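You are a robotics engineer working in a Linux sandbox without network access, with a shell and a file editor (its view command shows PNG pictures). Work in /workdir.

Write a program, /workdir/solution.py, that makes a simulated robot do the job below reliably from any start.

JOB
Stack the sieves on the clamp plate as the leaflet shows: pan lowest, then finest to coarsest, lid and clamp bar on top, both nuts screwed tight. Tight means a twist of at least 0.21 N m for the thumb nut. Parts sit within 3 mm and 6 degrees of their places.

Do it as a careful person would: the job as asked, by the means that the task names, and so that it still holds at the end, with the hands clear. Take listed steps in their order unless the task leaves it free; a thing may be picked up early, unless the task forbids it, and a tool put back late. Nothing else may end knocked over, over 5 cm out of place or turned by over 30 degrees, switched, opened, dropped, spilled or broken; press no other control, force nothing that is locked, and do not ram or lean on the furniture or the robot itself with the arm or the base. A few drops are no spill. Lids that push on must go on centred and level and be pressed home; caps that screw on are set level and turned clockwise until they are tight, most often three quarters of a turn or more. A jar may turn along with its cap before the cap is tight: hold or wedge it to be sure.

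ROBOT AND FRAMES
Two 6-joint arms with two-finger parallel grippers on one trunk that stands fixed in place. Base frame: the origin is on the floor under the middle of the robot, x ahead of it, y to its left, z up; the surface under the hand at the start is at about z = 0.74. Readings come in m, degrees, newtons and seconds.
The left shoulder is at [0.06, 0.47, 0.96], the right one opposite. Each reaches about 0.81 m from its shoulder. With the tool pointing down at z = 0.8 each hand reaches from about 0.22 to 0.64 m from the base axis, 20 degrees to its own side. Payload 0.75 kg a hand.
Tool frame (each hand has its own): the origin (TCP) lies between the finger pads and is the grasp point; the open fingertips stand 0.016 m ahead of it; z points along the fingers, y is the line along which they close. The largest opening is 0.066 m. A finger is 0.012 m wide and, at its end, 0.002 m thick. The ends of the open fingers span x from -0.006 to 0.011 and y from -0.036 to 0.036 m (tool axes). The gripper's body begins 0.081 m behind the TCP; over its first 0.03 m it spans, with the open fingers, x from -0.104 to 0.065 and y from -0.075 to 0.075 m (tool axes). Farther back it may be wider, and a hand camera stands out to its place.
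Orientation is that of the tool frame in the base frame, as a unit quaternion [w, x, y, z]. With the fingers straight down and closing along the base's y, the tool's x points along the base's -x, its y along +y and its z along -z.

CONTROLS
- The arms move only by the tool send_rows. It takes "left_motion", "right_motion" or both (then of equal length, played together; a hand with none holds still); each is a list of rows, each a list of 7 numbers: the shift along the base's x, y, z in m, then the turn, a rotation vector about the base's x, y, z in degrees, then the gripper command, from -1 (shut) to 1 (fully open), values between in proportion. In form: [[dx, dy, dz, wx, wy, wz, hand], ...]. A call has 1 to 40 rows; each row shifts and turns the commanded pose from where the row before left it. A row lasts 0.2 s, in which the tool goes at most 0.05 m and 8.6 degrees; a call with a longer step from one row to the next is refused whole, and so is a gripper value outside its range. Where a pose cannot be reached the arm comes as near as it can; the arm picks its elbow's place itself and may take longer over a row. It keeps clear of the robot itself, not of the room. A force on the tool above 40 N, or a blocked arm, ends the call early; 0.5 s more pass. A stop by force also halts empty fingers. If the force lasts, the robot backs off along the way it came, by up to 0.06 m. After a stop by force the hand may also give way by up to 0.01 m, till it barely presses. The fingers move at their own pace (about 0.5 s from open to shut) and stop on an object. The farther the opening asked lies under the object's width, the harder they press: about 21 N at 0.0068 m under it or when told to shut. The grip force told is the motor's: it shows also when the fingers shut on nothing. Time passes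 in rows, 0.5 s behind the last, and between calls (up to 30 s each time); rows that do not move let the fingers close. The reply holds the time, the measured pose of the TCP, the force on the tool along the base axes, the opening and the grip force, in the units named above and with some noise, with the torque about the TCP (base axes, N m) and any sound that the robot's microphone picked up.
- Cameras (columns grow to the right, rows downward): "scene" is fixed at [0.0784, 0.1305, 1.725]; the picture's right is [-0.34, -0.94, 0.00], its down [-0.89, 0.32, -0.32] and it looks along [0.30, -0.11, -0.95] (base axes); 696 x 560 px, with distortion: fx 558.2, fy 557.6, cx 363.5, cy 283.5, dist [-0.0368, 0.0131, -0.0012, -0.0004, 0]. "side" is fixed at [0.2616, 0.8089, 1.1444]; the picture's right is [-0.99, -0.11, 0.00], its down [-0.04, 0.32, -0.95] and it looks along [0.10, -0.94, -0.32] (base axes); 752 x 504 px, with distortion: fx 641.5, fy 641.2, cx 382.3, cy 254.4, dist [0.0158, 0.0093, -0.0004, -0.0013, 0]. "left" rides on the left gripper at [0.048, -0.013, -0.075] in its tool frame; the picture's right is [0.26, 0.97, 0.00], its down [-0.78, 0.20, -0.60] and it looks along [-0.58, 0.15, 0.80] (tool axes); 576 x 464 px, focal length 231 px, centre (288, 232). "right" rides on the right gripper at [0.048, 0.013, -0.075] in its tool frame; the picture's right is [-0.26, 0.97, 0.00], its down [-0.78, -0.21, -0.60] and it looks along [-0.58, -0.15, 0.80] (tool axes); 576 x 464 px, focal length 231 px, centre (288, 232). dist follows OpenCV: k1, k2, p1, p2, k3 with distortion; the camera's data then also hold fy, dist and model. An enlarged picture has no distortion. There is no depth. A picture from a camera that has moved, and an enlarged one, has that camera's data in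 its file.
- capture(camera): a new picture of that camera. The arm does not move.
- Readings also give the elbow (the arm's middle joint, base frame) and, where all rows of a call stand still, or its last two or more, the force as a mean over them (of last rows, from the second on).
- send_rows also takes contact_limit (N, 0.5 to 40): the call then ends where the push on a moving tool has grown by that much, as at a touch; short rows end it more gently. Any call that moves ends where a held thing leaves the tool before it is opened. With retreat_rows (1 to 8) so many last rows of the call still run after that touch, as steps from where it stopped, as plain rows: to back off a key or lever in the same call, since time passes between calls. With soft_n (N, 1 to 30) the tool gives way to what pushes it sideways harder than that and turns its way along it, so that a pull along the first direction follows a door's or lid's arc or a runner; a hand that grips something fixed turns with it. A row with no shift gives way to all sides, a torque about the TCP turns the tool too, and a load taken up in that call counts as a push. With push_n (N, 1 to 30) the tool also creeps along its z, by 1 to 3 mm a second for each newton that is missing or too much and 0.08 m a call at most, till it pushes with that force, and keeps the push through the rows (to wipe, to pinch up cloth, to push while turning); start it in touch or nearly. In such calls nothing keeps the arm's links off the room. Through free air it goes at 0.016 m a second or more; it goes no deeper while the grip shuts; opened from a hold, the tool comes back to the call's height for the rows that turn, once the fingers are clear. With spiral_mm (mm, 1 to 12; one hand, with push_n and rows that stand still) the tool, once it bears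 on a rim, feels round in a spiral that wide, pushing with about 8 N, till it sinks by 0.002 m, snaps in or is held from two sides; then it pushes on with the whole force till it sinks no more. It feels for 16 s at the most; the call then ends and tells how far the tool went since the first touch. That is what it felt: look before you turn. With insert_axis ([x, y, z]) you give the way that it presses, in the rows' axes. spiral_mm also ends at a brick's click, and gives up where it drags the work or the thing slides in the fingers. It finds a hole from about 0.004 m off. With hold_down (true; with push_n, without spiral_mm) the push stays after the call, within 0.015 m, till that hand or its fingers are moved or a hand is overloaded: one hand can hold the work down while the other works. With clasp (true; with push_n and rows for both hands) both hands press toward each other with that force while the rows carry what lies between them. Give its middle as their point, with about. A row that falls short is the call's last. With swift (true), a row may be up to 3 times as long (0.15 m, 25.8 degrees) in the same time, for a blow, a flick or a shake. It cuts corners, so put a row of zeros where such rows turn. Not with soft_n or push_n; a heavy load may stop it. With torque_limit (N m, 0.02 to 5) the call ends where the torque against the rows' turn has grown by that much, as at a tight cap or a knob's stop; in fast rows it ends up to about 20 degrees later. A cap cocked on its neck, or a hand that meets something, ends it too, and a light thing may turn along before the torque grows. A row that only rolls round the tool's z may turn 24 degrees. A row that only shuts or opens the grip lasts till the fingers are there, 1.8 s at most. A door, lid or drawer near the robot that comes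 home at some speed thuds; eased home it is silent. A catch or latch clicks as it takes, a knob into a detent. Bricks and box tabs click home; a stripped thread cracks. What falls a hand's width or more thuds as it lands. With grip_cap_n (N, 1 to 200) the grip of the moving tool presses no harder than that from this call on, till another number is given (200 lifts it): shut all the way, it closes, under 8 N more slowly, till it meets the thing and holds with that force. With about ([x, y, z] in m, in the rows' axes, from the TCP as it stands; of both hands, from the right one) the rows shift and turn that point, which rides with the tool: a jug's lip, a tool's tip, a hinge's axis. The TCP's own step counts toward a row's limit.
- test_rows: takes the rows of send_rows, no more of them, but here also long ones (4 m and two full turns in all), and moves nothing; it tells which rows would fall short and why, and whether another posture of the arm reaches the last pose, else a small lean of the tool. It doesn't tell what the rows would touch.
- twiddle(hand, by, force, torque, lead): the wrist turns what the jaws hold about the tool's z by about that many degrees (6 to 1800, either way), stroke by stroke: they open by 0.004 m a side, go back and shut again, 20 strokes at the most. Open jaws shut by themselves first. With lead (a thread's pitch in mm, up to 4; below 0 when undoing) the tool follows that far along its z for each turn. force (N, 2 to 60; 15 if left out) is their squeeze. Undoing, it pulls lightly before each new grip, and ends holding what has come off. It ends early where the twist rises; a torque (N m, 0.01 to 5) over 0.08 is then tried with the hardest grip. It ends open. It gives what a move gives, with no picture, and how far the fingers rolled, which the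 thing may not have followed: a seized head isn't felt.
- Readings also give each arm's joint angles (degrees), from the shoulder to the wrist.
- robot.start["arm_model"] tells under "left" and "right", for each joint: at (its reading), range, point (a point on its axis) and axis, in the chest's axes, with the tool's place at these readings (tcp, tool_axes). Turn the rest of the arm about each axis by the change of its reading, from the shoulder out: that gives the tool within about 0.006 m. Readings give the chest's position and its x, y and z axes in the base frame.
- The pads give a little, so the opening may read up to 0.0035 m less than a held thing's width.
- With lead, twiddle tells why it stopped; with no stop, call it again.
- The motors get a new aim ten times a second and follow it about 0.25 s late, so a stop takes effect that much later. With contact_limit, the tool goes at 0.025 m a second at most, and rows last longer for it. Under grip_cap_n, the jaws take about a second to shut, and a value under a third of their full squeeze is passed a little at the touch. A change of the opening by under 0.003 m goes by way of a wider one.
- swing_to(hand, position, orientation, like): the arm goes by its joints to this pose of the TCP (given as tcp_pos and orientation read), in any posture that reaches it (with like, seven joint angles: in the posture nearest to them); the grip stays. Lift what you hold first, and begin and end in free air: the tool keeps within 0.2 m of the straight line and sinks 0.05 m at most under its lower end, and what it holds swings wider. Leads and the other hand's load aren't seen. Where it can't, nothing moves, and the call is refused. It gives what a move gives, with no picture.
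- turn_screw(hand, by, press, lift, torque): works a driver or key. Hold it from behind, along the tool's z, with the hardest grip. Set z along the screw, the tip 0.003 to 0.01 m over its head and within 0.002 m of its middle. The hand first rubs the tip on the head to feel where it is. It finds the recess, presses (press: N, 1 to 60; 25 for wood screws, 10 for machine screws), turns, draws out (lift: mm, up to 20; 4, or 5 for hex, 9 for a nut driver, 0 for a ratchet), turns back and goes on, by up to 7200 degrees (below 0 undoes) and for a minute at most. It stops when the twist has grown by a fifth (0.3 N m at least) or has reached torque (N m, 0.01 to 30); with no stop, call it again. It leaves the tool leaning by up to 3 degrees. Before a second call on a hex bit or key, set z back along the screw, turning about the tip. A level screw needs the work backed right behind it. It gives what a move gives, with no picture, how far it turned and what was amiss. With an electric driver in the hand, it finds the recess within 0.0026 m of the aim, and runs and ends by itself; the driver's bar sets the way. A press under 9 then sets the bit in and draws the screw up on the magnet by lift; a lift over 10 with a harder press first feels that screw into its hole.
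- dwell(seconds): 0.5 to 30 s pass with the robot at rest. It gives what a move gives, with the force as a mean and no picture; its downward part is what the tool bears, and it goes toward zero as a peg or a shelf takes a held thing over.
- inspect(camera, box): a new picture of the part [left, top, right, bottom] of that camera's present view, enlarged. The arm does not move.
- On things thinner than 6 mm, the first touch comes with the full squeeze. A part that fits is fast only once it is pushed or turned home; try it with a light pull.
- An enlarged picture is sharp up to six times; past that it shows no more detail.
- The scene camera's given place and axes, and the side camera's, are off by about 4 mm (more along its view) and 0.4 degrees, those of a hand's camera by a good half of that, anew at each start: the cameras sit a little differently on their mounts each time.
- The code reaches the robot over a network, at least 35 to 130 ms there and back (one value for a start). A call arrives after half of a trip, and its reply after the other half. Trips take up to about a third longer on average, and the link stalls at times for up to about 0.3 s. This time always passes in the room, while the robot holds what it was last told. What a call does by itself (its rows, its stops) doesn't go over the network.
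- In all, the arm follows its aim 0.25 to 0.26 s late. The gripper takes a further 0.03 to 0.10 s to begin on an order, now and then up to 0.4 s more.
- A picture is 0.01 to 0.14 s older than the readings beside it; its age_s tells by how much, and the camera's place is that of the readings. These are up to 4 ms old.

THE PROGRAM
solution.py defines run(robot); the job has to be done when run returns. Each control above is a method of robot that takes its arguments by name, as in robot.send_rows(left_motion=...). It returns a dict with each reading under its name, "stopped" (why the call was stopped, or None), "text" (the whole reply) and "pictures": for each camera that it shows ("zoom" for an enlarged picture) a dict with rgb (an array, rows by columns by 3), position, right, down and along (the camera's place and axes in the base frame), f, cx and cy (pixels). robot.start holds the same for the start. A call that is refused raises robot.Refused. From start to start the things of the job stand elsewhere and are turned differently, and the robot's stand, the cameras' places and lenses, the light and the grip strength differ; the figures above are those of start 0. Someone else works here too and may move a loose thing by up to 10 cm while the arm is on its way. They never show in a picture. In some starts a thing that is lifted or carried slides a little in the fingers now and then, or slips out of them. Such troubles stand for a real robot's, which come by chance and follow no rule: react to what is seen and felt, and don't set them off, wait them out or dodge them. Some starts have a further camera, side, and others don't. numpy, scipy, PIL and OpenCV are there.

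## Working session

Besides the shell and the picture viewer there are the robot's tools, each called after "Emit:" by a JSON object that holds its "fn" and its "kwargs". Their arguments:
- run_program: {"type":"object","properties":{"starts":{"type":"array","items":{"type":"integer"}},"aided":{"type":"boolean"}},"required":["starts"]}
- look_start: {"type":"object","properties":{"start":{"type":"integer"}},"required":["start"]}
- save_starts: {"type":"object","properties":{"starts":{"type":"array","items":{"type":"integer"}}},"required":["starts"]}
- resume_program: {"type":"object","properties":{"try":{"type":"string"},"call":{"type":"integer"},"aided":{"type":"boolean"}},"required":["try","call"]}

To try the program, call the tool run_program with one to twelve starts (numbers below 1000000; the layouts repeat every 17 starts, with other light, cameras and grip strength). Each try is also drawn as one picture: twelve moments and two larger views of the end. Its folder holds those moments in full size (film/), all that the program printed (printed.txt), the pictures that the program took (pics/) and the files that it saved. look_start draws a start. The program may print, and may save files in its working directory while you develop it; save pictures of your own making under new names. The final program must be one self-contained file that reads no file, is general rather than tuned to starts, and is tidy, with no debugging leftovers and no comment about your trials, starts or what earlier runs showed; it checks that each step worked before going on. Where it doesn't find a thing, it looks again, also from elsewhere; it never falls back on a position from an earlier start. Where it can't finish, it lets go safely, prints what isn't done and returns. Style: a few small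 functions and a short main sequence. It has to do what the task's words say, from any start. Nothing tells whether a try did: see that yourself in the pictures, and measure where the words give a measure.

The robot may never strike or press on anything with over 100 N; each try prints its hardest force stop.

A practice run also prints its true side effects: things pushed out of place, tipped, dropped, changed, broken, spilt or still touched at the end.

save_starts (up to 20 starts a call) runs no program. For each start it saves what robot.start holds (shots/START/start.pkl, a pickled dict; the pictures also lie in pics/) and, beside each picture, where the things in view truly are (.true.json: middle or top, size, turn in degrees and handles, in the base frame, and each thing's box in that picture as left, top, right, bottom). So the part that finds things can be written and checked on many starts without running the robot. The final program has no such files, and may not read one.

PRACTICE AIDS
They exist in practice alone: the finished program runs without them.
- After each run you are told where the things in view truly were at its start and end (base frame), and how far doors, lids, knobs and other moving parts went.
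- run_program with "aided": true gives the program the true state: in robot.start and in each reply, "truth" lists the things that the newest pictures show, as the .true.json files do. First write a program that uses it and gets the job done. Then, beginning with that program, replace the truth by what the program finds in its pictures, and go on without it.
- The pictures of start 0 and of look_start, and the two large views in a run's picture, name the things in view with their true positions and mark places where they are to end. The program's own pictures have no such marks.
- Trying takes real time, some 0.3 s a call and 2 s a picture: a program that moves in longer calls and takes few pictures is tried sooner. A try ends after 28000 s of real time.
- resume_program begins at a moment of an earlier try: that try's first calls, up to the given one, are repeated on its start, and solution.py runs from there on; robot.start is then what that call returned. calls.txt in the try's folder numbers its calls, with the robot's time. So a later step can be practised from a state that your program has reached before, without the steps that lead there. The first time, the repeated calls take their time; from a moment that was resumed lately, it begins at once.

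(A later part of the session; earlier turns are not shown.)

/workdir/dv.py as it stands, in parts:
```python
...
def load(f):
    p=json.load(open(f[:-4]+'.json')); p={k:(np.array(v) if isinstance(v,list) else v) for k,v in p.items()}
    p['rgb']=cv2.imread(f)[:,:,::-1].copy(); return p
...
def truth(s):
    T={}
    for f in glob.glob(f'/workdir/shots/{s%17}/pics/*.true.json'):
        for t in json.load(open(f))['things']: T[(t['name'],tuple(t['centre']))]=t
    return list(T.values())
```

```bash
cd /workdir && ls && ls src runs && cat build.sh && wc -l src/*.py && cat src/a_geom.py src/b_shapes.py
```

```text
a1.py
a2.py
a3.py
a3h.py
a4.py
a5.py
a6.py
a7.py
a8.py
a9.py
build.sh
bundle.py
dump.py
dv.py
mont.py
pics
runs
shots
solution.py
src
start0
t1.py
v
runs:
002_start0
003_start0
004_start0
004_start1
005_start0
005_start1
006_start0
006_start2
006_start3
007_start1
007_start2

src:
a_geom.py
b_shapes.py
c_vision.py
d_arm.py
kin0.py
#!/bin/bash
# build.sh [extra files]: join the sources into solution.py
cd /workdir; python3 - "$@" <<'P'
import glob,sys
fs=sorted(glob.glob('src/[a-y]_*.py'))+sys.argv[1:]
open('solution.py','w').write('\n\n'.join(open(f).read().rstrip('\n')+'\n' for f in fs))
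compile(open('solution.py').read(),'solution.py','exec')
P
   88 src/a_geom.py
  128 src/b_shapes.py
  157 src/c_vision.py
  170 src/d_arm.py
   46 src/kin0.py
  589 total
"""Stacks pan, sieves, lid and clamp bar on the clamp plate and screws both thumb nuts tight.

The scene camera finds the parts. The hand cameras fit edge models of the parts, the plate and
the fingers, which tells where the hands and what they hold truly are. Poses are 4x4 matrices.
"""
import itertools
from dataclasses import dataclass

import cv2
import numpy as np
from numpy.linalg import inv, norm
from scipy.spatial.transform import Rotation

MM, DEG = 0.001, np.pi / 180
UP = np.array([0.0, 0.0, 1.0])


class Trouble(Exception):
    """A step didn't work."""


# ---------------------------------------------------------------- poses

def pose(R=np.eye(3), p=(0, 0, 0)):
    T = np.eye(4)
    T[:3, :3], T[:3, 3] = R, p
    return T


def shift(x=0.0, y=0.0, z=0.0):
    return pose(p=(x, y, z))


def turn(axis, angle):
    i, j = {"x": (1, 2), "y": (2, 0), "z": (0, 1)}[axis]
    T = np.tile(np.eye(4), np.shape(angle) + (1, 1))
    T[..., i, i] = T[..., j, j] = np.cos(angle)
    T[..., j, i], T[..., i, j] = np.sin(angle), -np.sin(angle)
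    return T


def apply(T, points):
    return np.asarray(points) @ T[:3, :3].T + T[:3, 3]


def moved(T, step):
    """T shifted by step[:3] and turned about its own origin by step[3:], in the outer axes."""
    return pose(Rotation.from_rotvec(step[3:]).as_matrix() @ T[:3, :3], T[:3, 3] + step[:3])


def step_to(A, B):
    return np.r_[B[:3, 3] - A[:3, 3], Rotation.from_matrix(B[:3, :3] @ A[:3, :3].T).as_rotvec()]


def lever(arm):
    """Turns a small step of a body about one point into its step about that point plus arm."""
    J = np.eye(6)
    J[:3, 3:] = np.cross(np.eye(3), arm).T
    return J


def spread(place, angle):
    """Covariance of a step, from standard deviations in millimetres and degrees."""
    return np.diag(np.r_[np.ones(3) * place * MM, np.ones(3) * angle * DEG] ** 2)


def tilt(T):
    return np.arccos(np.clip(T[2, 2], -1, 1))


def bearing(v):
    return np.arctan2(v[1], v[0])


def untwisted(T):
    """T with the same place and axis, but no turn about that axis."""
    return moved(pose(p=T[:3, 3]), np.r_[0, 0, 0, np.cross(UP, T[:3, 2]) / np.sinc(tilt(T) / np.pi)])


def line(A, B, pace=1.0):
    """Poses, one a row, on the straight way from A to B."""
    step = step_to(A, B)
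    count = int(max(norm(step[:3]) / 0.02, norm(step[3:]) / (5 * DEG)) / pace) + 1
    share = np.linspace(0, 1, count + 1)[1:, None]
    path = np.tile(A, (count, 1, 1))
    path[:, :3, :3] = Rotation.from_rotvec(share * step[3:]).as_matrix() @ A[:3, :3]
    path[:, :3, 3] += share * step[:3]
    return path
# ---------------------------------------------------------------- shapes

RIM, WALL, SIEVE_HEIGHT, SKIRT = 0.038, 0.0025, 0.032, 0.006
BOARD_HEIGHT, PLATE_HEIGHT, LID_HEIGHT, KNOB_TOP, BAR_HEIGHT = 0.010, 0.018, 0.008, 0.028, 0.008
ROD_Y, ROD_TOP, NUT_RADIUS, NUT_HEIGHT, PITCH = 0.054, 0.185, 0.015, 0.017, 0.00125
BOARD_MIDDLE, BOARD_HALF = np.array([-0.03, 0.0]), np.array([0.145, 0.31])


@dataclass
class Shape:
    """What a thing looks like, in its own frame, whose origin is the middle of its underside.

    circles: (y, z, radius); sides of upright cylinders: (y, low, high, radius); lines: point
    pairs; solids: (x, y, low, high, half length or radius, half width or None).
    """
    circles: list
    sides: list
    lines: list
    solids: list
    hollow: bool = False


def rectangle(x, z, half_x, half_y):
    corners = [(x + a * half_x, b * half_y, z) for a, b in ((-1, -1), (1, -1), (1, 1), (-1, 1))]
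    return [(corners[i - 1], corners[i]) for i in range(4)]


PAN = Shape([(0, 0.0316, 0.0378), (0, 0.0314, 0.0352), (0, SKIRT, 0.0378)], [(0, SKIRT, 0.031, RIM)], [],
            [(0, 0, SKIRT, SIEVE_HEIGHT, 0.0378, None)], hollow=True)
SIEVE = Shape(PAN.circles[:2] + [(0, 0.0285, RIM), (0, 0.0102, RIM)], PAN.sides, [], PAN.solids, hollow=True)
LID = Shape([(0, LID_HEIGHT, RIM), (0, 0.0265, 0.0085), (0, LID_HEIGHT, 0.009)], [(0, LID_HEIGHT, 0.026, 0.009)], [],
            [(0, 0, 0.005, LID_HEIGHT, RIM, None), (0, 0, LID_HEIGHT, 0.0265, 0.009, None)])
NUT = Shape([(0, NUT_HEIGHT, 0.0146), (0, NUT_HEIGHT, 0.004), (0, 0.005, 0.0146)],
            [(0, 0.005, NUT_HEIGHT, 0.0149)], [], [(0, 0, 0.005, NUT_HEIGHT, 0.0146, None)])
BAR = Shape([(y, BAR_HEIGHT, r) for y, r in ((-ROD_Y, 0.0047), (0, 0.0117), (ROD_Y, 0.0047))], [],
            rectangle(0, BAR_HEIGHT, 0.0178, 0.0678) + rectangle(0, 0, 0.0178, 0.0678),
            [(0, 0, 0, BAR_HEIGHT, 0.0178, 0.0678)])
STAND = Shape([(0, 0.007, 0.042), (0, 0, 0.042)]
              + [(y, ROD_TOP, 0.0027) for y in (-ROD_Y, ROD_Y)],
              [(y, 0.008, ROD_TOP - 0.002, 0.0038) for y in (-ROD_Y, ROD_Y)],
              rectangle(0, -0.001, 0.0496, 0.0746) + rectangle(0, 0.001 - PLATE_HEIGHT, 0.0496, 0.0746)
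              + rectangle(BOARD_MIDDLE[0], -PLATE_HEIGHT - 0.001, *BOARD_HALF),
              [(0, 0, -PLATE_HEIGHT, -0.001, 0.0496, 0.0746), (0, 0, -0.001, 0.007, 0.042, None)]
              + [(0, y, 0, ROD_TOP, 0.0038, None) for y in (-ROD_Y, ROD_Y)])


def outline(shape, eye, f, gap=5.0):
    """Points about gap pixels apart on the edges seen from eye, their tangents and edge numbers."""
    pieces = []
    for y, z, r in shape.circles:
        count = int(np.clip(2 * np.pi * r * f / norm(eye - (0, y, z)) / gap, 8, 90))
        a = np.arange(count) * 2 * np.pi / count
        pieces.append((np.c_[r * np.cos(a), y + r * np.sin(a), z + 0 * a], np.c_[-np.sin(a), np.cos(a), 0 * a]))
    lines = []
    for (y, low, high, r), side in itertools.product(shape.sides, (-1, 1)):
        toward = eye[:2] - (0, y)
        a = bearing(toward) + side * np.arccos(min(r / norm(toward), 1))
        lines.append([(r * np.cos(a), y + r * np.sin(a), z) for z in (low, high)[::side]])
    for a, b in np.reshape(lines + shape.lines, (-1, 2, 3)):
        angle = norm((a - eye) / norm(a - eye) - (b - eye) / norm(b - eye))
        count = int(min(angle * f / gap, 40))
        pieces.append((a + np.outer(np.arange(count) + 0.5, b - a) / max(count, 1),
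                       np.tile((b - a) / norm(b - a), (count, 1))))
    numbers = np.concatenate([np.full(len(p), i) for i, (p, _) in enumerate(pieces)])
    return np.vstack([p for p, _ in pieces]), np.vstack([t for _, t in pieces]), numbers


def hidden(points, eye, shape, T, grow=-0.0003):
    """Which points the thing at T hides from eye."""
    start = apply(inv(T), points)
    ray = apply(inv(T), eye) - start + 1e-12
    result = np.zeros(len(points), bool)
    for x, y, low, high, a, b in shape.solids:
        p = start - (x, y, (low + high) / 2)
        half = np.array([a, b or a, (high - low) / 2]) + grow
        ends = np.sort([(-half - p) / ray, (half - p) / ray], axis=0)
        if b is None:
            rr, pr, pp = (ray[:, :2] ** 2).sum(1), (p * ray)[:, :2].sum(1), (p[:, :2] ** 2).sum(1)
            root = np.sqrt(np.maximum(pr ** 2 - rr * (pp - half[0] ** 2), 0))
            ends[:, :, 0] = ends[:, :, 1] = (-pr - root) / rr, (-pr + root) / rr
        cut = np.maximum(ends[0].max(1), 0) < np.minimum(ends[1].min(1), 1)
        if shape.hollow:
            cut &= (ends[0].max(1) > 0) | (ends[1, :, 0] < ends[1, :, 2])
        result |= cut
    return result


def distance(points, things):
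    """Each point's distance from the nearest of the things, below zero inside."""
    nearest = np.full(points.shape[:-1], 1.0)
    for shape, T in things:
        local = apply(inv(T), points)
        for x, y, low, high, a, b in shape.solids:
            p = np.abs(local - (x, y, (low + high) / 2))
            sideways = [np.hypot(p[..., 0], p[..., 1]) - a] if b is None else [p[..., 0] - a, p[..., 1] - b]
            d = np.array(sideways + [p[..., 2] - (high - low) / 2])
            nearest = np.minimum(nearest, norm(np.maximum(d, 0), axis=0) + np.minimum(d.max(0), 0))
    return nearest


def hull(shape):
    """Points on the outer edges of a thing."""
    _, _, _, high, a, b = shape.solids[0]
    if b is None:
        ring = [(a * np.cos(t), a * np.sin(t)) for t in np.arange(20) * np.pi / 10]
    else:
        ring = list(itertools.product((-a, 0, a), np.linspace(-b, b, 11)))
    return np.array([(x, y, z) for x, y in ring for z in (0, high)])


# In the tool's frame: the middle of the fingertips; in millimetres, one shut finger's two long edges,
# its corners with some room to spare, and balls (x, y, z, radius) that fill the finger and the hand.
TIPS = np.array([0.0025, 0.0, 0.015])
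FINGER_EDGES = [(7.9, 2.5, 17.7), (17.2, 22.1, -27.8), (-2.3, 0.2, 16.2), (-25.5, 6.6, -48.2)]
FINGER_CORNERS = ([(9, -1, 18), (-4, -1, 18), (9, 3.5, 18), (19, 24, -28), (19, 3, -28), (-29, 5, -50)],
                  [(x, y, z) for x, z in ((18, -34), (24, -38), (26, -45), (19, -70), (-28, -50)) for y in (5, 26)])
FINGER_BALLS = [(0, 2, 13.5, 3), (5.5, 2, 13.5, 3), (-3, 4.5, 5, 4), (6.5, 4.5, 5, 4), (-6, 8, -8, 6), (7, 8, -8, 6),
                (-9, 12, -24, 9), (8, 12, -24, 9), (-15, 16, -45, 12), (14, 16, -45, 12), (0, 18, -68, 20)]
HAND_BALLS = ([(x, y, -93, 14) for x in (-10, 16) for y in range(-63, 64, 21)]
              + [(-5, 0, -122, 34), (0, 0, -160, 34), (0, 0, -200, 38), (-80, 0, -110, 32), (-45, 0, -125, 18)])


def both_fingers(points, width):
    one = np.array(points) * MM
    one[:, 1] += width / 2
    other = one.copy()
    other[:, 1] *= -1
    return np.array([one, other])
```

```bash
cd /workdir && cat src/c_vision.py src/d_arm.py
```

```text
# ---------------------------------------------------------------- fitting shapes to pictures

class View:
    """A picture, prepared for finding edges. T is the camera's pose as the robot gives it."""

    def __init__(self, picture):
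        self.f, self.centre = picture["f"], np.array([picture["cx"], picture["cy"]]) - 0.5
        axes = np.c_[picture["right"], picture["down"], picture["along"]]
        self.T = pose(Rotation.from_matrix(axes).as_matrix(), picture["position"])
        self.rgb = np.ascontiguousarray(picture["rgb"])
        if picture.get("dist") is not None:
            (cx, cy), f = self.centre, self.f
            given, wanted = (np.array([[f, 0, cx], [0, fy, cy], [0, 0, 1]]) for fy in (picture["fy"], f))
            self.rgb = cv2.undistort(self.rgb, given, np.array(picture["dist"], float), None, wanted)
        self.size = np.array(self.rgb.shape[1::-1])
        self.blocked = np.zeros(self.rgb.shape[:2], np.uint8)
        tone = cv2.GaussianBlur(self.rgb.astype(np.float32), (0, 0), 0.6)
        light = cv2.GaussianBlur(tone.mean(2), (0, 0), 6)[..., None] + 30
        self.slope = [cv2.Scharr(tone, -1, *d, scale=1 / 32) / light for d in ((1, 0), (0, 1))]
        self.maps = {}

    def pixels(self, points):
        """Where points given in the camera's frame show."""
        return points[..., :2] / np.maximum(points[..., 2:], 1e-3) * self.f + self.centre

    def ray(self, pixel):
        return np.r_[(pixel - self.centre) / self.f, 1]

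    def shows(self, points, margin=3):
        px = self.pixels(points)
        inside = (points[:, 2] > 0.015) & (px > margin).all(1) & (px < self.size - 1 - margin).all(1)
        u, v = np.clip(px, 0, self.size - 1).astype(int).T
        return inside & (self.blocked[v, u] == 0)

    def strength(self, gx, gy, nx, ny):
        """Contrast across an edge with this normal, less the contrast along it."""
        across, along = norm(gx * nx + gy * ny, axis=-1), norm(gx * ny - gy * nx, axis=-1)
        return np.maximum(across - 1.2 * along, 0)

    def edge_map(self, reach):
        """For 12 directions, how good an edge lies within about reach pixels of each pixel."""
        if not self.maps:
            raw = np.array([self.strength(*self.slope, float(np.cos(a)), float(np.sin(a)))
                            for a in np.arange(12) * np.pi / 12])
            self.maps[0] = raw ** 2 / (raw ** 2 + 0.06 ** 2)
        if reach not in self.maps:
            disc = cv2.getStructuringElement(cv2.MORPH_ELLIPSE, (reach | 1, reach | 1))
            self.maps[reach] = np.array([cv2.GaussianBlur(cv2.dilate(m, disc), (0, 0), 0.6 * reach)
                                         for m in self.maps[0] * (self.blocked == 0)])
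        return self.maps[reach]


class Edges:
    """The visible edge points of some things, given in a frame whose pose in the camera is T."""

    def __init__(self, view, T, things, screens=(), margin=3, gap=5.0):
        eye, found = inv(T)[:3, 3], []
        for i, (shape, place) in enumerate(things):
            points, tangents, numbers = outline(shape, apply(inv(place), eye), view.f, gap)
            found.append(np.c_[apply(place, points), tangents @ place[:3, :3].T, numbers + 100 * i])
        found = np.vstack(found)
        found = found[view.shows(apply(T, found[:, :3]), margin)]
        for group, grow in ((things, -0.0003), (screens, 0.001)):
            for shape, place in group:
                found = found[~hidden(found[:, :3], eye, shape, place, grow)]
        self.view, self.points, self.tangents, self.numbers = view, found[:, :3], found[:, 3:6], found[:, 6].astype(int)

    def project(self, T):
        """Pixels, unit normals, and the pixels' change with a step about the camera's origin."""
        c = apply(T, self.points)
        px = self.view.pixels(c)
        along = self.view.pixels(c + 1e-4 * self.tangents @ T[:3, :3].T) - px
        normal = np.c_[along[:, 1], -along[:, 0]] / (norm(along, axis=1, keepdims=True) + 1e-12)
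        J = np.zeros((len(c), 2, 3))
        J[:, 0, 0] = J[:, 1, 1] = 1
        J[:, :, 2] = -c[:, :2] / c[:, 2:]
        J *= self.view.f / c[:, 2, None, None]
        return px, normal, np.concatenate([J, np.cross(c[:, None], J)], axis=2)

    def match(self, T, reach):
        """Each point's distance to the picture's nearest good edge, that edge's worth, and Jacobian."""
        px, normal, J = self.project(T)
        steps = np.arange(-2 * reach - 1, 2 * reach + 1.1, 0.5)
        grid = (px[:, None] + steps[:, None] * normal[:, None]).astype(np.float32)
        slopes = [cv2.remap(g, grid, None, cv2.INTER_CUBIC) for g in self.view.slope]
        s = self.view.strength(*slopes, normal[:, 0, None, None], normal[:, 1, None, None])
        left, mid, right = s[:, :-2], s[:, 1:-1], s[:, 2:]
        worth = mid ** 2 / (mid ** 2 + 0.04 ** 2) * (mid >= left) * (mid > right)
        offset = steps[1:-1] + 0.25 * np.clip((right - left) / np.maximum(2 * mid - left - right, 1e-6), -1, 1)
        best = np.arange(len(px)), (worth * mid ** 0.3 * np.exp(-0.5 * (offset / reach) ** 2)).argmax(1)
        return offset[best], worth[best], np.einsum("ni,nij->nj", normal, J)


@dataclass
class Fit:
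    """A fitted pose in the camera, the share of edges found, and what the picture alone says."""
    T: np.ndarray
    score: float = 0.0
    info: np.ndarray = None
    pull: np.ndarray = None
    merit: float = -np.inf


def nudged(T, step):
    return moved(np.eye(4), step) @ T


def rough_poses(view, T, cov, things, screens):
    """The most promising poses around T, by random search on ever sharper edge maps."""
    edges = Edges(view, T, things, screens, gap=8.0)
    if len(edges.points) < 8:
        return [T]
    px, normal, J = (a[::len(a) // 300 + 1] for a in edges.project(T))
    bins = np.round(np.arctan2(normal[:, 1], normal[:, 0]) * 12 / np.pi).astype(int) % 12
    root = np.linalg.cholesky(cov)
    J = (J @ root).reshape(-1, 6).astype(np.float32)
    gains, axes = np.linalg.eigh(J.T @ J / len(px))
    gains, rng = np.sqrt(np.maximum(gains, 1e-9)), np.random.default_rng(0)
    tries = np.vstack([np.zeros(6), 1.2 * rng.standard_normal((int(np.clip(gains[-1] * 200, 300, 4000)), 6))])
    for reach in [r for r in (8, 5, 3) if r < gains[-1]] + [2, 1, 1]:
        u, v = np.clip(px + 0.5 + (tries @ J.T).reshape(len(tries), -1, 2), 0, view.size - 1).astype(int).T
        merit = view.edge_map(reach)[bins[:, None], v, u].mean(0) - 0.003 * (tries ** 2).sum(1)
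        tries, kept = tries[np.argsort(-merit)], []
        while len(tries) and len(kept) < 12:
            kept.append(tries[0])
            tries = tries[norm((tries - tries[0]) @ axes * gains, axis=1) > max(reach, 2)]
        jitter = rng.standard_normal((len(kept), 120, 6)) * np.minimum(0.45 * reach / gains, 0.6) @ axes.T
        tries = np.vstack([kept, (np.array(kept)[:, None] + jitter).reshape(-1, 6)])
    return [T] + [nudged(T, root @ k) for k in kept[:4]]


def refine(view, T, guess, cov, things, screens):
    """Robust least squares on the edges, from T, drawn toward guess as far as cov says."""
    for reach in (2.5, 1.5, 1.0):
        edges = Edges(view, T, things, screens)
        if len(edges.points) < 8:
            return Fit(guess)
        _, curve, count = np.unique(edges.numbers, return_inverse=True, return_counts=True)
        for _ in range(3):
            offset, worth, J = edges.match(T, reach)
            weight = worth / (1 + (offset / reach) ** 2) ** 2 / (0.3 + 0.04 * count[curve])
            info, pull, away = J.T * weight @ J, J.T @ (weight * offset), step_to(np.eye(4), T @ inv(guess))
            step = np.linalg.solve(info + inv(cov), pull - inv(cov) @ away)
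            T = nudged(T, step)
    score = np.mean(worth * np.exp(-0.5 * offset ** 2))
    return Fit(T, score, info, pull - info @ step, score - 0.003 * away @ inv(cov) @ away)


def fit(view, guess, cov, things, screens=()):
    """Fits things, rigid together, near guess. cov is that of a step about the camera's origin."""
    starts = rough_poses(view, guess, cov, things, screens)
    return max((refine(view, T, guess, cov, things, screens) for T in starts), key=lambda f: f.merit)


def into_camera(camera, point):
    """Turns a step about point, in the outer axes, into one about the camera, in its axes."""
    return np.kron(np.eye(2), camera[:3, :3].T) @ lever(camera[:3, 3] - point)
# ---------------------------------------------------------------- the arms

UPPER_ARM, FOREARM, HAND, KINK = 0.30585, 0.3, 0.19974, 0.19595
WIDEST = 0.066
# The joint ranges that are used: clear of the stops, of a straight elbow and of a straight wrist.
LOWEST, HIGHEST = np.array([[-120, -70, 30, -160, 12, -165], [120, 66, 168, 160, 120, 165]]) * DEG
# How far the joints' zeros, the shoulder's pose and the hand's pose may be from what the readings assume.
ERROR_SIZES = np.r_[[2.2 * DEG] * 6, [7 * MM] * 3, [0.5 * DEG] * 3, [0.8 * MM] * 3, [0.2 * DEG] * 3]


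def links(q):
    """The frames of an arm's six links from its shoulder; the last one is the tool's."""
    a, b, c, d, e, f = np.moveaxis(q, -1, 0)
    steps = (turn("z", a), turn("y", b + KINK - np.pi / 2), shift(UPPER_ARM) @ turn("y", c - KINK),
             shift(FOREARM) @ turn("x", d), turn("y", e), turn("x", f) @ shift(HAND) @ turn("y", np.pi / 2))
    return list(itertools.accumulate(steps, np.matmul))


def solve(T):
    """The joint angles for tool poses from the shoulder; the elbow is straight where they are too far."""
    wrist = T[..., :3, 3] - HAND * T[..., :3, 2]
    far = norm(wrist, axis=-1)
    bend = np.arccos(np.clip((far ** 2 - UPPER_ARM ** 2 - FOREARM ** 2) / (2 * UPPER_ARM * FOREARM), -1, 1))
    rise = np.arcsin(wrist[..., 2] / far) + np.arctan2(FOREARM * np.sin(bend), UPPER_ARM + FOREARM * np.cos(bend))
    waist = np.arctan2(wrist[..., 1], wrist[..., 0])
    W = turn("y", rise - bend) @ turn("z", -waist) @ T @ turn("y", -np.pi / 2)
    return np.stack([waist, np.pi / 2 - rise - KINK, bend + KINK, np.arctan2(W[..., 1, 0], -W[..., 2, 0]),
                     np.arccos(np.clip(W[..., 0, 0], -1, 1)), np.arctan2(W[..., 0, 1], W[..., 0, 2])], axis=-1)


def jacobian(q):
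    frames = links(q)
    return np.array([lever(frames[-1][:3, 3] - F[:3, 3])[:, 3:] @ F[:3, axis]
                     for F, axis in zip(frames, (2, 1, 1, 0, 1, 2))]).T


def friction(q):
    """About how far each joint trails its command."""
    reach = norm(links(q)[-1][:2, 3])
    return np.array([0.13, max(2.0 * reach - 0.2, 0.4), 0.4, 0.15, 0.15, 0.08]) * DEG


def hand_at(point, heading, lean):
    """The tool with its fingertips at point, pointing down and, by lean, toward heading."""
    return pose(p=point) @ turn("z", heading) @ turn("y", np.pi - lean) @ pose(p=-TIPS)


class Arm:
    """An arm that is moved by true poses: it learns how its readings err and how its joints trail."""

    def __init__(self, robot, name):
        self.robot, self.name, self.side = robot, name, 1 if name == "left" else -1
        start = robot.start
        self.shoulder = pose(p=np.add(start["chest position"], start["arm_model"][name]["point"][1]))
        self.errors, self.error_cov, self.sightings = np.zeros(18), np.diag(ERROR_SIZES ** 2), []
        self.sag, self.bias, self.sense = np.zeros(6), np.zeros(6), np.zeros(6)
        self.opening, self.part, self.hold = WIDEST, None, None
        self.note(start)
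        self.command = links(self.q)[-1]
        self.mount = self.given_mount = inv(self.shoulder @ self.command) @ View(start["pictures"][name]).T

    def note(self, reply):
        R = Rotation.from_quat(np.roll(reply[self.name + "_orientation"], -1)).as_matrix()
        self.q = solve(inv(self.shoulder) @ pose(R, reply[self.name + "_tcp_pos"]))
        self.width, self.reply = reply[self.name + "_width"], reply

    def ends(self):
        return moved(self.shoulder, self.errors[6:12]), moved(np.eye(4), self.errors[12:] + self.sag)

    def tool(self, q=None):
        """The tool's true pose at these readings, or now."""
        base, tip = self.ends()
        return base @ links((self.q if q is None else q) + self.errors[:6])[-1] @ tip

    def joints(self, T):
        """The readings at which the tool truly is at T."""
        base, tip = self.ends()
        return solve(inv(base) @ T @ inv(tip)) - self.errors[:6]

    def leeway(self, T):
        """How far the joints are from the ends of their ranges at these poses."""
        q = self.joints(T)
        return np.minimum(np.minimum(q, q + self.errors[:6]) - LOWEST, HIGHEST - q).min(-1)

    def clearance(self, T, things, width, load=None):
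        """The gap between the things and the hand at each pose; load: more points, in the tool's frame."""
        camera = np.array([55, -15 * self.side, -85, 14])
        balls = np.vstack([*both_fingers(FINGER_BALLS, width), np.vstack([HAND_BALLS, camera]) * MM])
        if load is not None:
            balls = np.vstack([balls, np.c_[load, np.zeros(len(load))]])
        points = balls[:, :3] @ np.swapaxes(T[..., :3, :3], -1, -2) + T[..., None, :3, 3]
        return (distance(points, things) - balls[:, 3]).min(-1)

    def error_effect(self, q):
        """How the errors move the hand's camera, as a step in its own frame."""
        T = self.tool(q)
        J = np.hstack([jacobian(q + self.errors[:6]), lever(T[:3, 3] - self.shoulder[:3, 3]),
                       np.kron(np.eye(2), T[:3, :3])])
        return into_camera(T @ self.mount, T[:3, 3]) @ J

    def learn(self, found):
        """Takes in a fit of the fixed things. What the errors don't explain is kept as the present sag."""
        self.sag, noise = np.zeros(6), inv(found.info + inv(spread(50, 20)))
        self.sightings.append((self.q, found.T, noise))
        for _ in range(3):
            info, pull = np.diag(ERROR_SIZES ** -2.0), -self.errors / ERROR_SIZES ** 2
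            for q, T, noise in self.sightings:
                J, miss = self.error_effect(q), step_to(np.eye(4), inv(T @ self.tool(q) @ self.mount))
                weight = inv(noise + J[:, 12:] @ SAG @ J[:, 12:].T)
                trust = 1 / (1 + miss @ weight @ miss / 30) if len(self.sightings) > 6 else 1
                info, pull = info + trust * J.T @ weight @ J, pull + trust * J.T @ weight @ miss
            self.error_cov = inv(info)
            self.errors = self.errors + self.error_cov @ pull
        self.sag = SAG @ J[:, 12:].T @ weight @ miss

    def picture(self, box=None):
        """What the hand's camera shows, or that part of it, with the fingers blocked out."""
        reply = self.robot.inspect(camera=self.name, box=box) if box else self.robot.capture(camera=self.name)
        view = View(reply["pictures"]["zoom" if box else self.name])
        self.q = solve(inv(self.shoulder) @ view.T @ inv(self.given_mount))
        for piece in FINGER_CORNERS:
            for corners in view.pixels(apply(inv(self.mount), both_fingers(piece, self.width))):
                cv2.fillConvexPoly(view.blocked, cv2.convexHull(corners.astype(np.int32)), 1)
        return view

    def send(self, commands, **options):
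        """Sends commanded poses as rows, more of them where a step is too long."""
        rows = []
        for T in commands:
            step, self.command = step_to(self.command, T), T
            count = int(max(norm(step[:3]) / 0.048, norm(step[3:]) / (8.4 * DEG))) + 1
            rows += [np.r_[step[:3] / count, step[3:] / count / DEG, 2 * self.opening / WIDEST - 1].tolist()] * count
        for first in range(0, len(rows), 40):
            self.note(self.robot.send_rows(**{self.name + "_motion": rows[first:first + 40]}, **options))
            if self.reply["stopped"]:
                self.command = links(self.q)[-1]
                raise Trouble(f"the {self.name} arm stopped: {self.reply['stopped']}")

    def follow(self, path, free=True, **options):
        """Goes along true poses, leading each joint by its friction. Free moves teach the rest of its lag."""
        targets = self.joints(np.asarray(path))
        commands, last, before = [], self.q, self.q
        for q in targets:
            going = np.abs(q - last) > 0.04 * DEG
            self.sense, last = np.where(going, np.sign(q - last), self.sense), np.where(going, q, last)
            commands.append(moved(links(q + self.sense * friction(q))[-1], self.bias))
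        self.send(commands + commands[-1:], **options)
        if free:
            miss = step_to(links(self.q)[-1], links(targets[-1])[-1])
            self.bias = np.clip(self.bias + miss, -BIAS_LIMIT, BIAS_LIMIT)

    def move(self, T, pace=0.5, **options):
        self.follow(line(self.tool(), T, pace), **options)

    def settle(self, T, point=TIPS, within=0.6 * MM):
        """Moves to T until that point of the tool is on its spot; tells how far off it is sideways."""
        for _ in range(10):
            self.move(T)
            off = apply(self.tool(), point) - apply(T, point)
            if norm(off[:2]) < within and abs(off[2]) < 2 * within:
                break
        return norm(off[:2])

    def grip(self, opening, **options):
        self.opening = opening
        self.send([self.command] * 3, **options)


SAG = spread(0.35, 0.08)
BIAS_LIMIT = np.r_[[0.02] * 3, [4 * DEG] * 3]
```

```bash
cd /workdir && cat t1.py dv.py mont.py dump.py a3h.py
```

```text
def run(robot):
    import pickle
    np.set_printoptions(suppress=True,linewidth=200,precision=1)
    L,R=Arm(robot,'left'),Arm(robot,'right')
    L.move(hand_at((.25,.5,1.05),0,0),1.5)
    rng=np.random.default_rng(0);log=[]
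    for p,hd,ln in (((.45,-.2,.86),10,30),((.50,-.07,1.0),45,35),((.60,-.25,.84),20,35)):
        T0=hand_at(p,hd*DEG,ln*DEG);U=R.tool();U[2,3]=1.03;R.move(U,1);U=T0.copy();U[2,3]=1.03;R.move(U,1);R.move(T0,1)
        for k in range(6):
            T=moved(T0,rng.normal(size=6)*np.r_[[3*MM]*3,[DEG]*3])
            for tgt in (T,shift(z=-.012)@T):
              o=[]
              for i in range(6 if tgt is T else 2):
                q0=R.q;R.move(tgt);o.append(turn('z',-R.q[0])[:3,:3]@step_to(tgt,R.tool())[:3]/MM);log.append((q0,R.q,solve(R.command),R.joints(tgt),R.sense))
              print(*o,end=' | ',file=open('log.txt','a'))
            print(file=open('log.txt','a'))
    pickle.dump(log,open('out.pkl','wb'))
import numpy as np, json, cv2, pickle, glob
np.set_printoptions(suppress=True,linewidth=200,precision=4)
def load(f):
    p=json.load(open(f[:-4]+'.json')); p={k:(np.array(v) if isinstance(v,list) else v) for k,v in p.items()}
    p['rgb']=cv2.imread(f)[:,:,::-1].copy(); return p
def ray(p,u,v): return p['along']+p['right']*(u-p['cx'])/p['f']+p['down']*(v-p['cy'])/p['f']
def hit(p,u,v,val,ax=2):
    d=ray(p,u,v); return p['position']+d*(val-p['position'][ax])/d[ax]
def plot(series,title='',w=300,h=240,dots=False):
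    im=np.full((h,w,3),255,np.uint8); X=np.concatenate([s[0] for s in series]);Y=np.concatenate([s[1] for s in series])
    x0,x1,y0,y1=X.min(),X.max()+1e-9,Y.min(),Y.max()+1e-9
    f=lambda x,y:np.c_[10+(np.array(x)-x0)/(x1-x0)*(w-20),h-16-(np.array(y)-y0)/(y1-y0)*(h-34)].round().astype(np.int32)
    cols=[(200,0,0),(0,150,0),(0,0,220),(0,150,200),(200,0,200),(0,0,0)]
    if y0<0<y1: cv2.polylines(im,[f([x0,x1],[0,0])],False,(200,200,200))
    for i,(x,y) in enumerate(series):
        if not dots: cv2.polylines(im,[f(x,y)],False,cols[i%6],1,cv2.LINE_AA)
        for p in f(x,y): cv2.circle(im,tuple(map(int,p)),1,cols[i%6],-1)
    cv2.putText(im,f'{title} y[{y0:.2f},{y1:.2f}]',(4,12),0,.42,(0,0,0),1); cv2.putText(im,f'x[{x0:.2f},{x1:.2f}]',(4,h-3),0,.42,(0,0,0),1)
    return im
def grid(ims,cols):
    ims=list(ims)
    while len(ims)%cols: ims.append(ims[0]*0)
    return np.vstack([np.hstack(ims[i:i+cols]) for i in range(0,len(ims),cols)])
def lib(*names):
    g={'__name__':'dv'}
    for f in sorted(glob.glob('/workdir/src/[a-y]_*.py')):
        if not names or f.split('/')[-1][0] in names: exec(compile(open(f).read(),f,'exec'),g)
    return g
def overlay(g,view,T,things,screens=(),im=None,s=2,col=None):
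    if im is None:
        im=(255*(view.rgb/255)**.7).astype(np.uint8)[:,:,::-1].copy(); im[view.blocked>0]//=2
        im=cv2.resize(im,None,fx=s,fy=s,interpolation=cv2.INTER_CUBIC)
    e=g['Edges'](view,T,things,screens)
    if len(e.points):
        px,n,J=e.project(T); o,w,_=e.match(T,1.0)
        for p,k in zip(px,w*np.exp(-.5*o**2)): cv2.circle(im,tuple(int(round(((x+.5)*s-.5)*8)) for x in p),8,col or ((0,255,0) if k>.4 else (0,0,255)),-1,cv2.LINE_AA,3)
    return im
def truth(s):
    T={}
    for f in glob.glob(f'/workdir/shots/{s%17}/pics/*.true.json'):
        for t in json.load(open(f))['things']: T[(t['name'],tuple(t['centre']))]=t
    return list(T.values())
import sys,cv2,numpy as np
# mont.py out cols width files...
out,cols,w=sys.argv[1],int(sys.argv[2]),int(sys.argv[3])
ims=[]
for f in sys.argv[4:]:
    im=cv2.imread(f); h=int(w*0.805)
    s=min(w/im.shape[1],h/im.shape[0]); im=cv2.resize(im,None,fx=s,fy=s,interpolation=cv2.INTER_AREA if s<1 else cv2.INTER_CUBIC)
    c=np.zeros((h,w,3),np.uint8); c[:im.shape[0],:im.shape[1]]=im[:h,:w]
    cv2.putText(c,f.split('/')[-1][:-4],(4,14),0,0.45,(0,255,255),1); ims.append(c)
while len(ims)%cols: ims.append(ims[0]*0)
cv2.imwrite(out,np.vstack([np.hstack(ims[i:i+cols]) for i in range(0,len(ims),cols)]))
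import json,pickle,glob,sys
for s in range(17):
    d=pickle.load(open(f'shots/{s}/start.pkl','rb'))
    print('==',s,list(d['pictures']),d['left_tcp_pos'],d['right_tcp_pos'],d['chest position'],d['arm_model']['left']['point'][1])
    for c in ('scene','side'):
        if c in d['pictures']:
            p=d['pictures'][c];print('  ',c,p['position'],p['along'],p['f'],p['rgb'].shape)
    p=d['pictures']['left'];print('  ',p['f'],p['rgb'].shape)
    T={}
    for f in glob.glob(f'shots/{s}/pics/*.true.json'):
        for t in json.load(open(f))['things']:
            T[(t['name'],tuple(t['centre']))]=t
    for k in sorted(T):
        t=T[k];print('   ',t['name'],t['centre'],t['size'],t['yaw'],t['tilt'],t['foot_top_z'])
from dv import *
import time,sys
g=lib('a','b','c');globals().update(g)
sys.path.insert(0,'src'); import kin0
def world(s):
    W=[]
    for t in truth(s):
        n=t['name'];c=np.array(t['centre']);c[2]=t['foot_top_z'][0]
        if t['tilt']>0 or 'board' in n or 'leaf' in n: continue
        if 'plate' in n: W.insert(0,(STAND,shift(c[0],c[1],c[2]+PLATE_HEIGHT)))
        else: W.append(({'sieve pan':PAN,'sieve lid':LID,'clamp bar':BAR,'thumb nut':NUT}.get(n,SIEVE),shift(*c)))
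    return W
FING=np.array([(.009,-.001,.019),(-.008,-.001,.019),(.009,.004,.019),(.018,.028,-.03),(.024,.028,-.04),(.024,0,-.04),(-.03,0,-.05),(.02,.04,-.07),(-.03,0,-.075)])
def block(v,M,w):
    for sg in (-1,1):
        px=v.pixels(apply(inv(M),(FING+(0,w/2,0))*(1,sg,1)))
        cv2.fillConvexPoly(v.blocked,cv2.convexHull(px.astype(np.int32)),1)
```

View /workdir/start0/pics/000_scene.png

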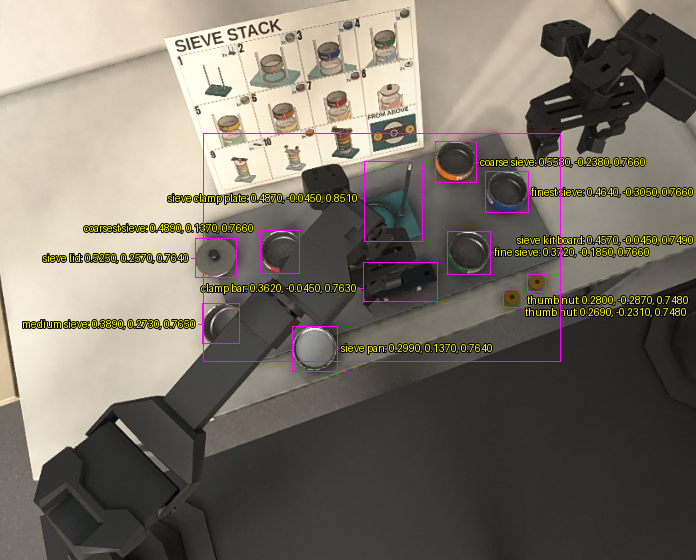

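```bash
cd /workdir && python3 - <<'E'
from dv import *
for s in range(17):
    o=[]
    for t in sorted(truth(s),key=lambda t:t['name']):
        n=t['name']
        if 'board' in n or 'bar' in n or 'leaf' in n: continue
        n=n.replace('sieve','').replace('thumb','').replace('clamp','').strip()
        o.append(f"{n}({t['centre'][0]*100:.0f},{t['centre'][1]*100:.0f}{',t%d'%t['tilt'] if t['tilt'] else ''})")
    print(s,' '.join(o))
print(truth(0)[0]); print(set(t['name'] for s in range(17) for t in truth(s)))
d=pickle.load(open('shots/0/start.pkl','rb')); print(d['arm_model']['left']['point'], d['arm_model']['left']['range']); print(list(d))
E
cat runs/007_start1/log.txt | head -8
```

```text
0 coarse(56,-24) coarsest(49,14) fine(37,-18) finest(46,-30) medium(39,27,t16) plate(49,-4) lid(52,26) pan(30,14,t13) nut(28,-29) nut(27,-23)
1 coarse(52,-21) coarsest(54,9) fine(39,-19) finest(55,-33) medium(29,9,t12) plate(49,-4) lid(51,25) pan(41,10) nut(30,-22,t15) nut(41,-38)
2 coarse(56,-14) coarsest(49,14) fine(37,-14) finest(48,-33,t11) medium(38,29) plate(49,0) lid(52,30) pan(37,14) nut(29,8) nut(28,-20)
3 coarse(37,-32,t14) coarsest(63,15) fine(58,-15) finest(51,-27) medium(40,29) plate(54,0) lid(62,30) pan(51,22) nut(35,-11,t15) nut(34,0)
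4 coarse(62,-14) coarsest(56,18) fine(35,-27,t15) finest(54,-24) medium(34,27,t10) plate(54,0) lid(60,31) pan(42,14) nut(49,-33) nut(33,-11)
5 coarse(49,-18) coarsest(50,10) fine(36,-23) finest(40,-35) medium(36,24) plate(49,-4) lid(58,24) pan(37,10) nut(30,-4,t15) nut(56,-30)
6 coarse(53,-23) coarsest(55,13) fine(39,-23) finest(57,-39,t9) medium(36,28,t13) plate(54,-4) lid(50,24) pan(38,10) nut(43,-32) nut(36,-35)
7 coarse(61,-30) coarsest(61,22) fine(42,-14) finest(50,-35) medium(44,34,t11) plate(54,0) lid(56,32,t15) pan(34,21,t12) nut(41,-25) nut(31,-14)
8 coarse(37,-16) coarsest(56,20) fine(35,-27,t12) finest(56,-33,t9) medium(42,27) plate(54,0) lid(54,31) pan(38,15) nut(61,-24) nut(54,-13)
9 coarse(45,-22) coarsest(52,11) fine(37,-34) finest(50,-39,t9) medium(33,22) plate(49,-4) lid(52,23) pan(40,10) nut(30,-8,t47) nut(57,-27)
10 coarse(54,-19) coarsest(52,17) fine(30,-18,t15) finest(54,-32) medium(33,20) plate(49,-4) lid(55,29,t11) pan(40,9) nut(30,-28,t17) nut(37,-35)
11 coarse(58,-22) coarsest(55,10) fine(32,-18) finest(51,-32) medium(33,20) plate(49,-4) lid(48,30,t3) pan(32,9) nut(32,-37,t15) nut(41,-21)
12 coarse(63,-29) coarsest(58,4) fine(34,-37,t12) finest(54,-42) medium(41,13) plate(54,-14) lid(58,15) pan(34,-0,t12) nut(32,-21) nut(46,-48)
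13 coarse(37,-42,t11) coarsest(55,6) fine(48,-41,t16) finest(63,-25) medium(38,15) plate(54,-10) lid(52,24,t11) pan(37,3) nut(57,-42,t16) nut(34,-27)
14 coarse(34,-13,t10) coarsest(44,15) fine(45,-36) finest(62,-23) medium(45,26) plate(54,0) lid(56,26) pan(46,-15) nut(60,-12) nut(54,-34)
15 coarse(33,-34,t3) coarsest(44,16) fine(37,-14) finest(53,-31,t17) medium(42,28) plate(49,0) lid(54,27) pan(29,16,t11) nut(28,-0) nut(43,-33)
16 coarse(45,-14) coarsest(49,14) fine(33,-16) finest(55,-27) medium(30,29,t13) plate(49,0) lid(56,32,t16) pan(40,16) nut(39,-34) nut(30,2,t13)
{'name': 'sieve pan', 'centre': [0.299, 0.137, 0.764], 'size': [0.076, 0.076, 0.032], 'yaw': 143.0, 'tilt': 13, 'foot_top_z': [0.735, 0.792], 'box': [280, 89, 335, 149]}
{'clamp bar', 'thumb nut', 'sieve kit board', 'coarsest sieve', 'finest sieve', 'coarse sieve', 'sieve lid', 'sieve clamp plate', 'medium sieve', 'sieve leaflet', 'sieve pan', 'fine sieve'}
[[0.06, 0.47, -0.048], [0.06, 0.47, 0.0], [0.06, 0.47, 0.0], [0.1384, 0.3272, 0.2588], [0.234, 0.153, 0.2817], [0.2819, 0.0659, 0.2932], [0.2809, 0.0675, 0.1884]] [[-175.0, 175.0], [-104.0, 70.0], [0.0, 0.0], [2.0, 178.0], [-175.0, 175.0], [-105.0, 126.0], [-175.0, 175.0]]
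['stopped', 'text', 'time_s', 'left_tcp_pos', 'left_orientation', 'left_contact_force', 'left_moment', 'left_width', 'left_finger_force', 'left_joint angles', 'left_elbow', 'right_tcp_pos', 'right_orientation', 'right_contact_force', 'right_moment', 'right_width', 'right_finger_force', 'right_joint angles', 'right_elbow', 'chest position', 'chest axes', 'pictures', 'arm_model']
[ 0.3 -1.2 -1.5] [0.4 0.3 1.8] [-0.5  0.1  0.6] [-0.3  0.3 -0.5] [ 0.6 -1.1  0.1] [-0.5  0.8 -0.4] | [-1.   0.4 -1. ] [1.6 0.9 1.4] | 
[-0.6 -0.3 -0.3] [0.8 1.  1.5] [-0.9 -0.  -1.4] [0.7 1.  0.4] [-0.1  0.1 -1. ] [-1.5 -0.3  0.4] | [-1.  -1.2 -0.3] [ 0.8 -0.4 -0.3] | 
[ 0.9  0.8 -1.4] [-0.9  0.5 -0.2] [ 0.8 -1.3  0.5] [0.4 0.7 1.8] [-0.8 -0.8 -0.7] [-0.4 -0.2 -1.2] | [0.9 0.6 0.6] [-0.5  0.2 -0.1] | 
[ 0.7 -1.2  2.1] [0.3 1.3 0.5] [-1.3 -0.3 -2.4] [1.2 0.1 1.4] [-1.1 -0.8  0.5] [-0.7  1.3 -0.7] | [ 0.7 -0.5 -0.7] [-0.2 -0.5  0.7] | 
[ 0.9  0.7 -0. ] [ 0.6 -0.9  0.2] [-1.  -0.1 -0.8] [ 1.4 -0.5  1.6] [ 0.7  0.8 -0. ] [-0.8 -0.2 -0.3] | [-0.7  1.1 -1.8] [ 0.3 -1.5 -1.4] | 
[-0.9 -0.4  0.9] [-0.1  0.7 -0.3] [-0.7  0.  -0.7] [ 0.9 -0.2  0.8] [-0.2  0.2  1. ] [-0.8 -0.6 -0.9] | [ 0.8 -0.2  1.5] [0.3 0.1 0.5] | 
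[ 0.6 -0.5  0.3] [-0.9 -0.8  0.3] [ 0.5  0.3 -0.3] [-0.7 -0.7  1. ] [ 1.5  0.7 -1. ] [-2.9  1.7  0.3] | [ 0.2 -0.7 -2.5] [1.6 1.8 3.5] | 
[ 0.1 -2.3 -4.7] [ 0.3 -0.6  3.5] [ 0.1  1.  -2.1] [-0.8  0.4 -2.2] [ 1.6 -2.8  3.4] [-1.6  0.2 -0.1] | [ 1.1  0.2 -2.3] [-0.4  0.6 -1.4] | 
```

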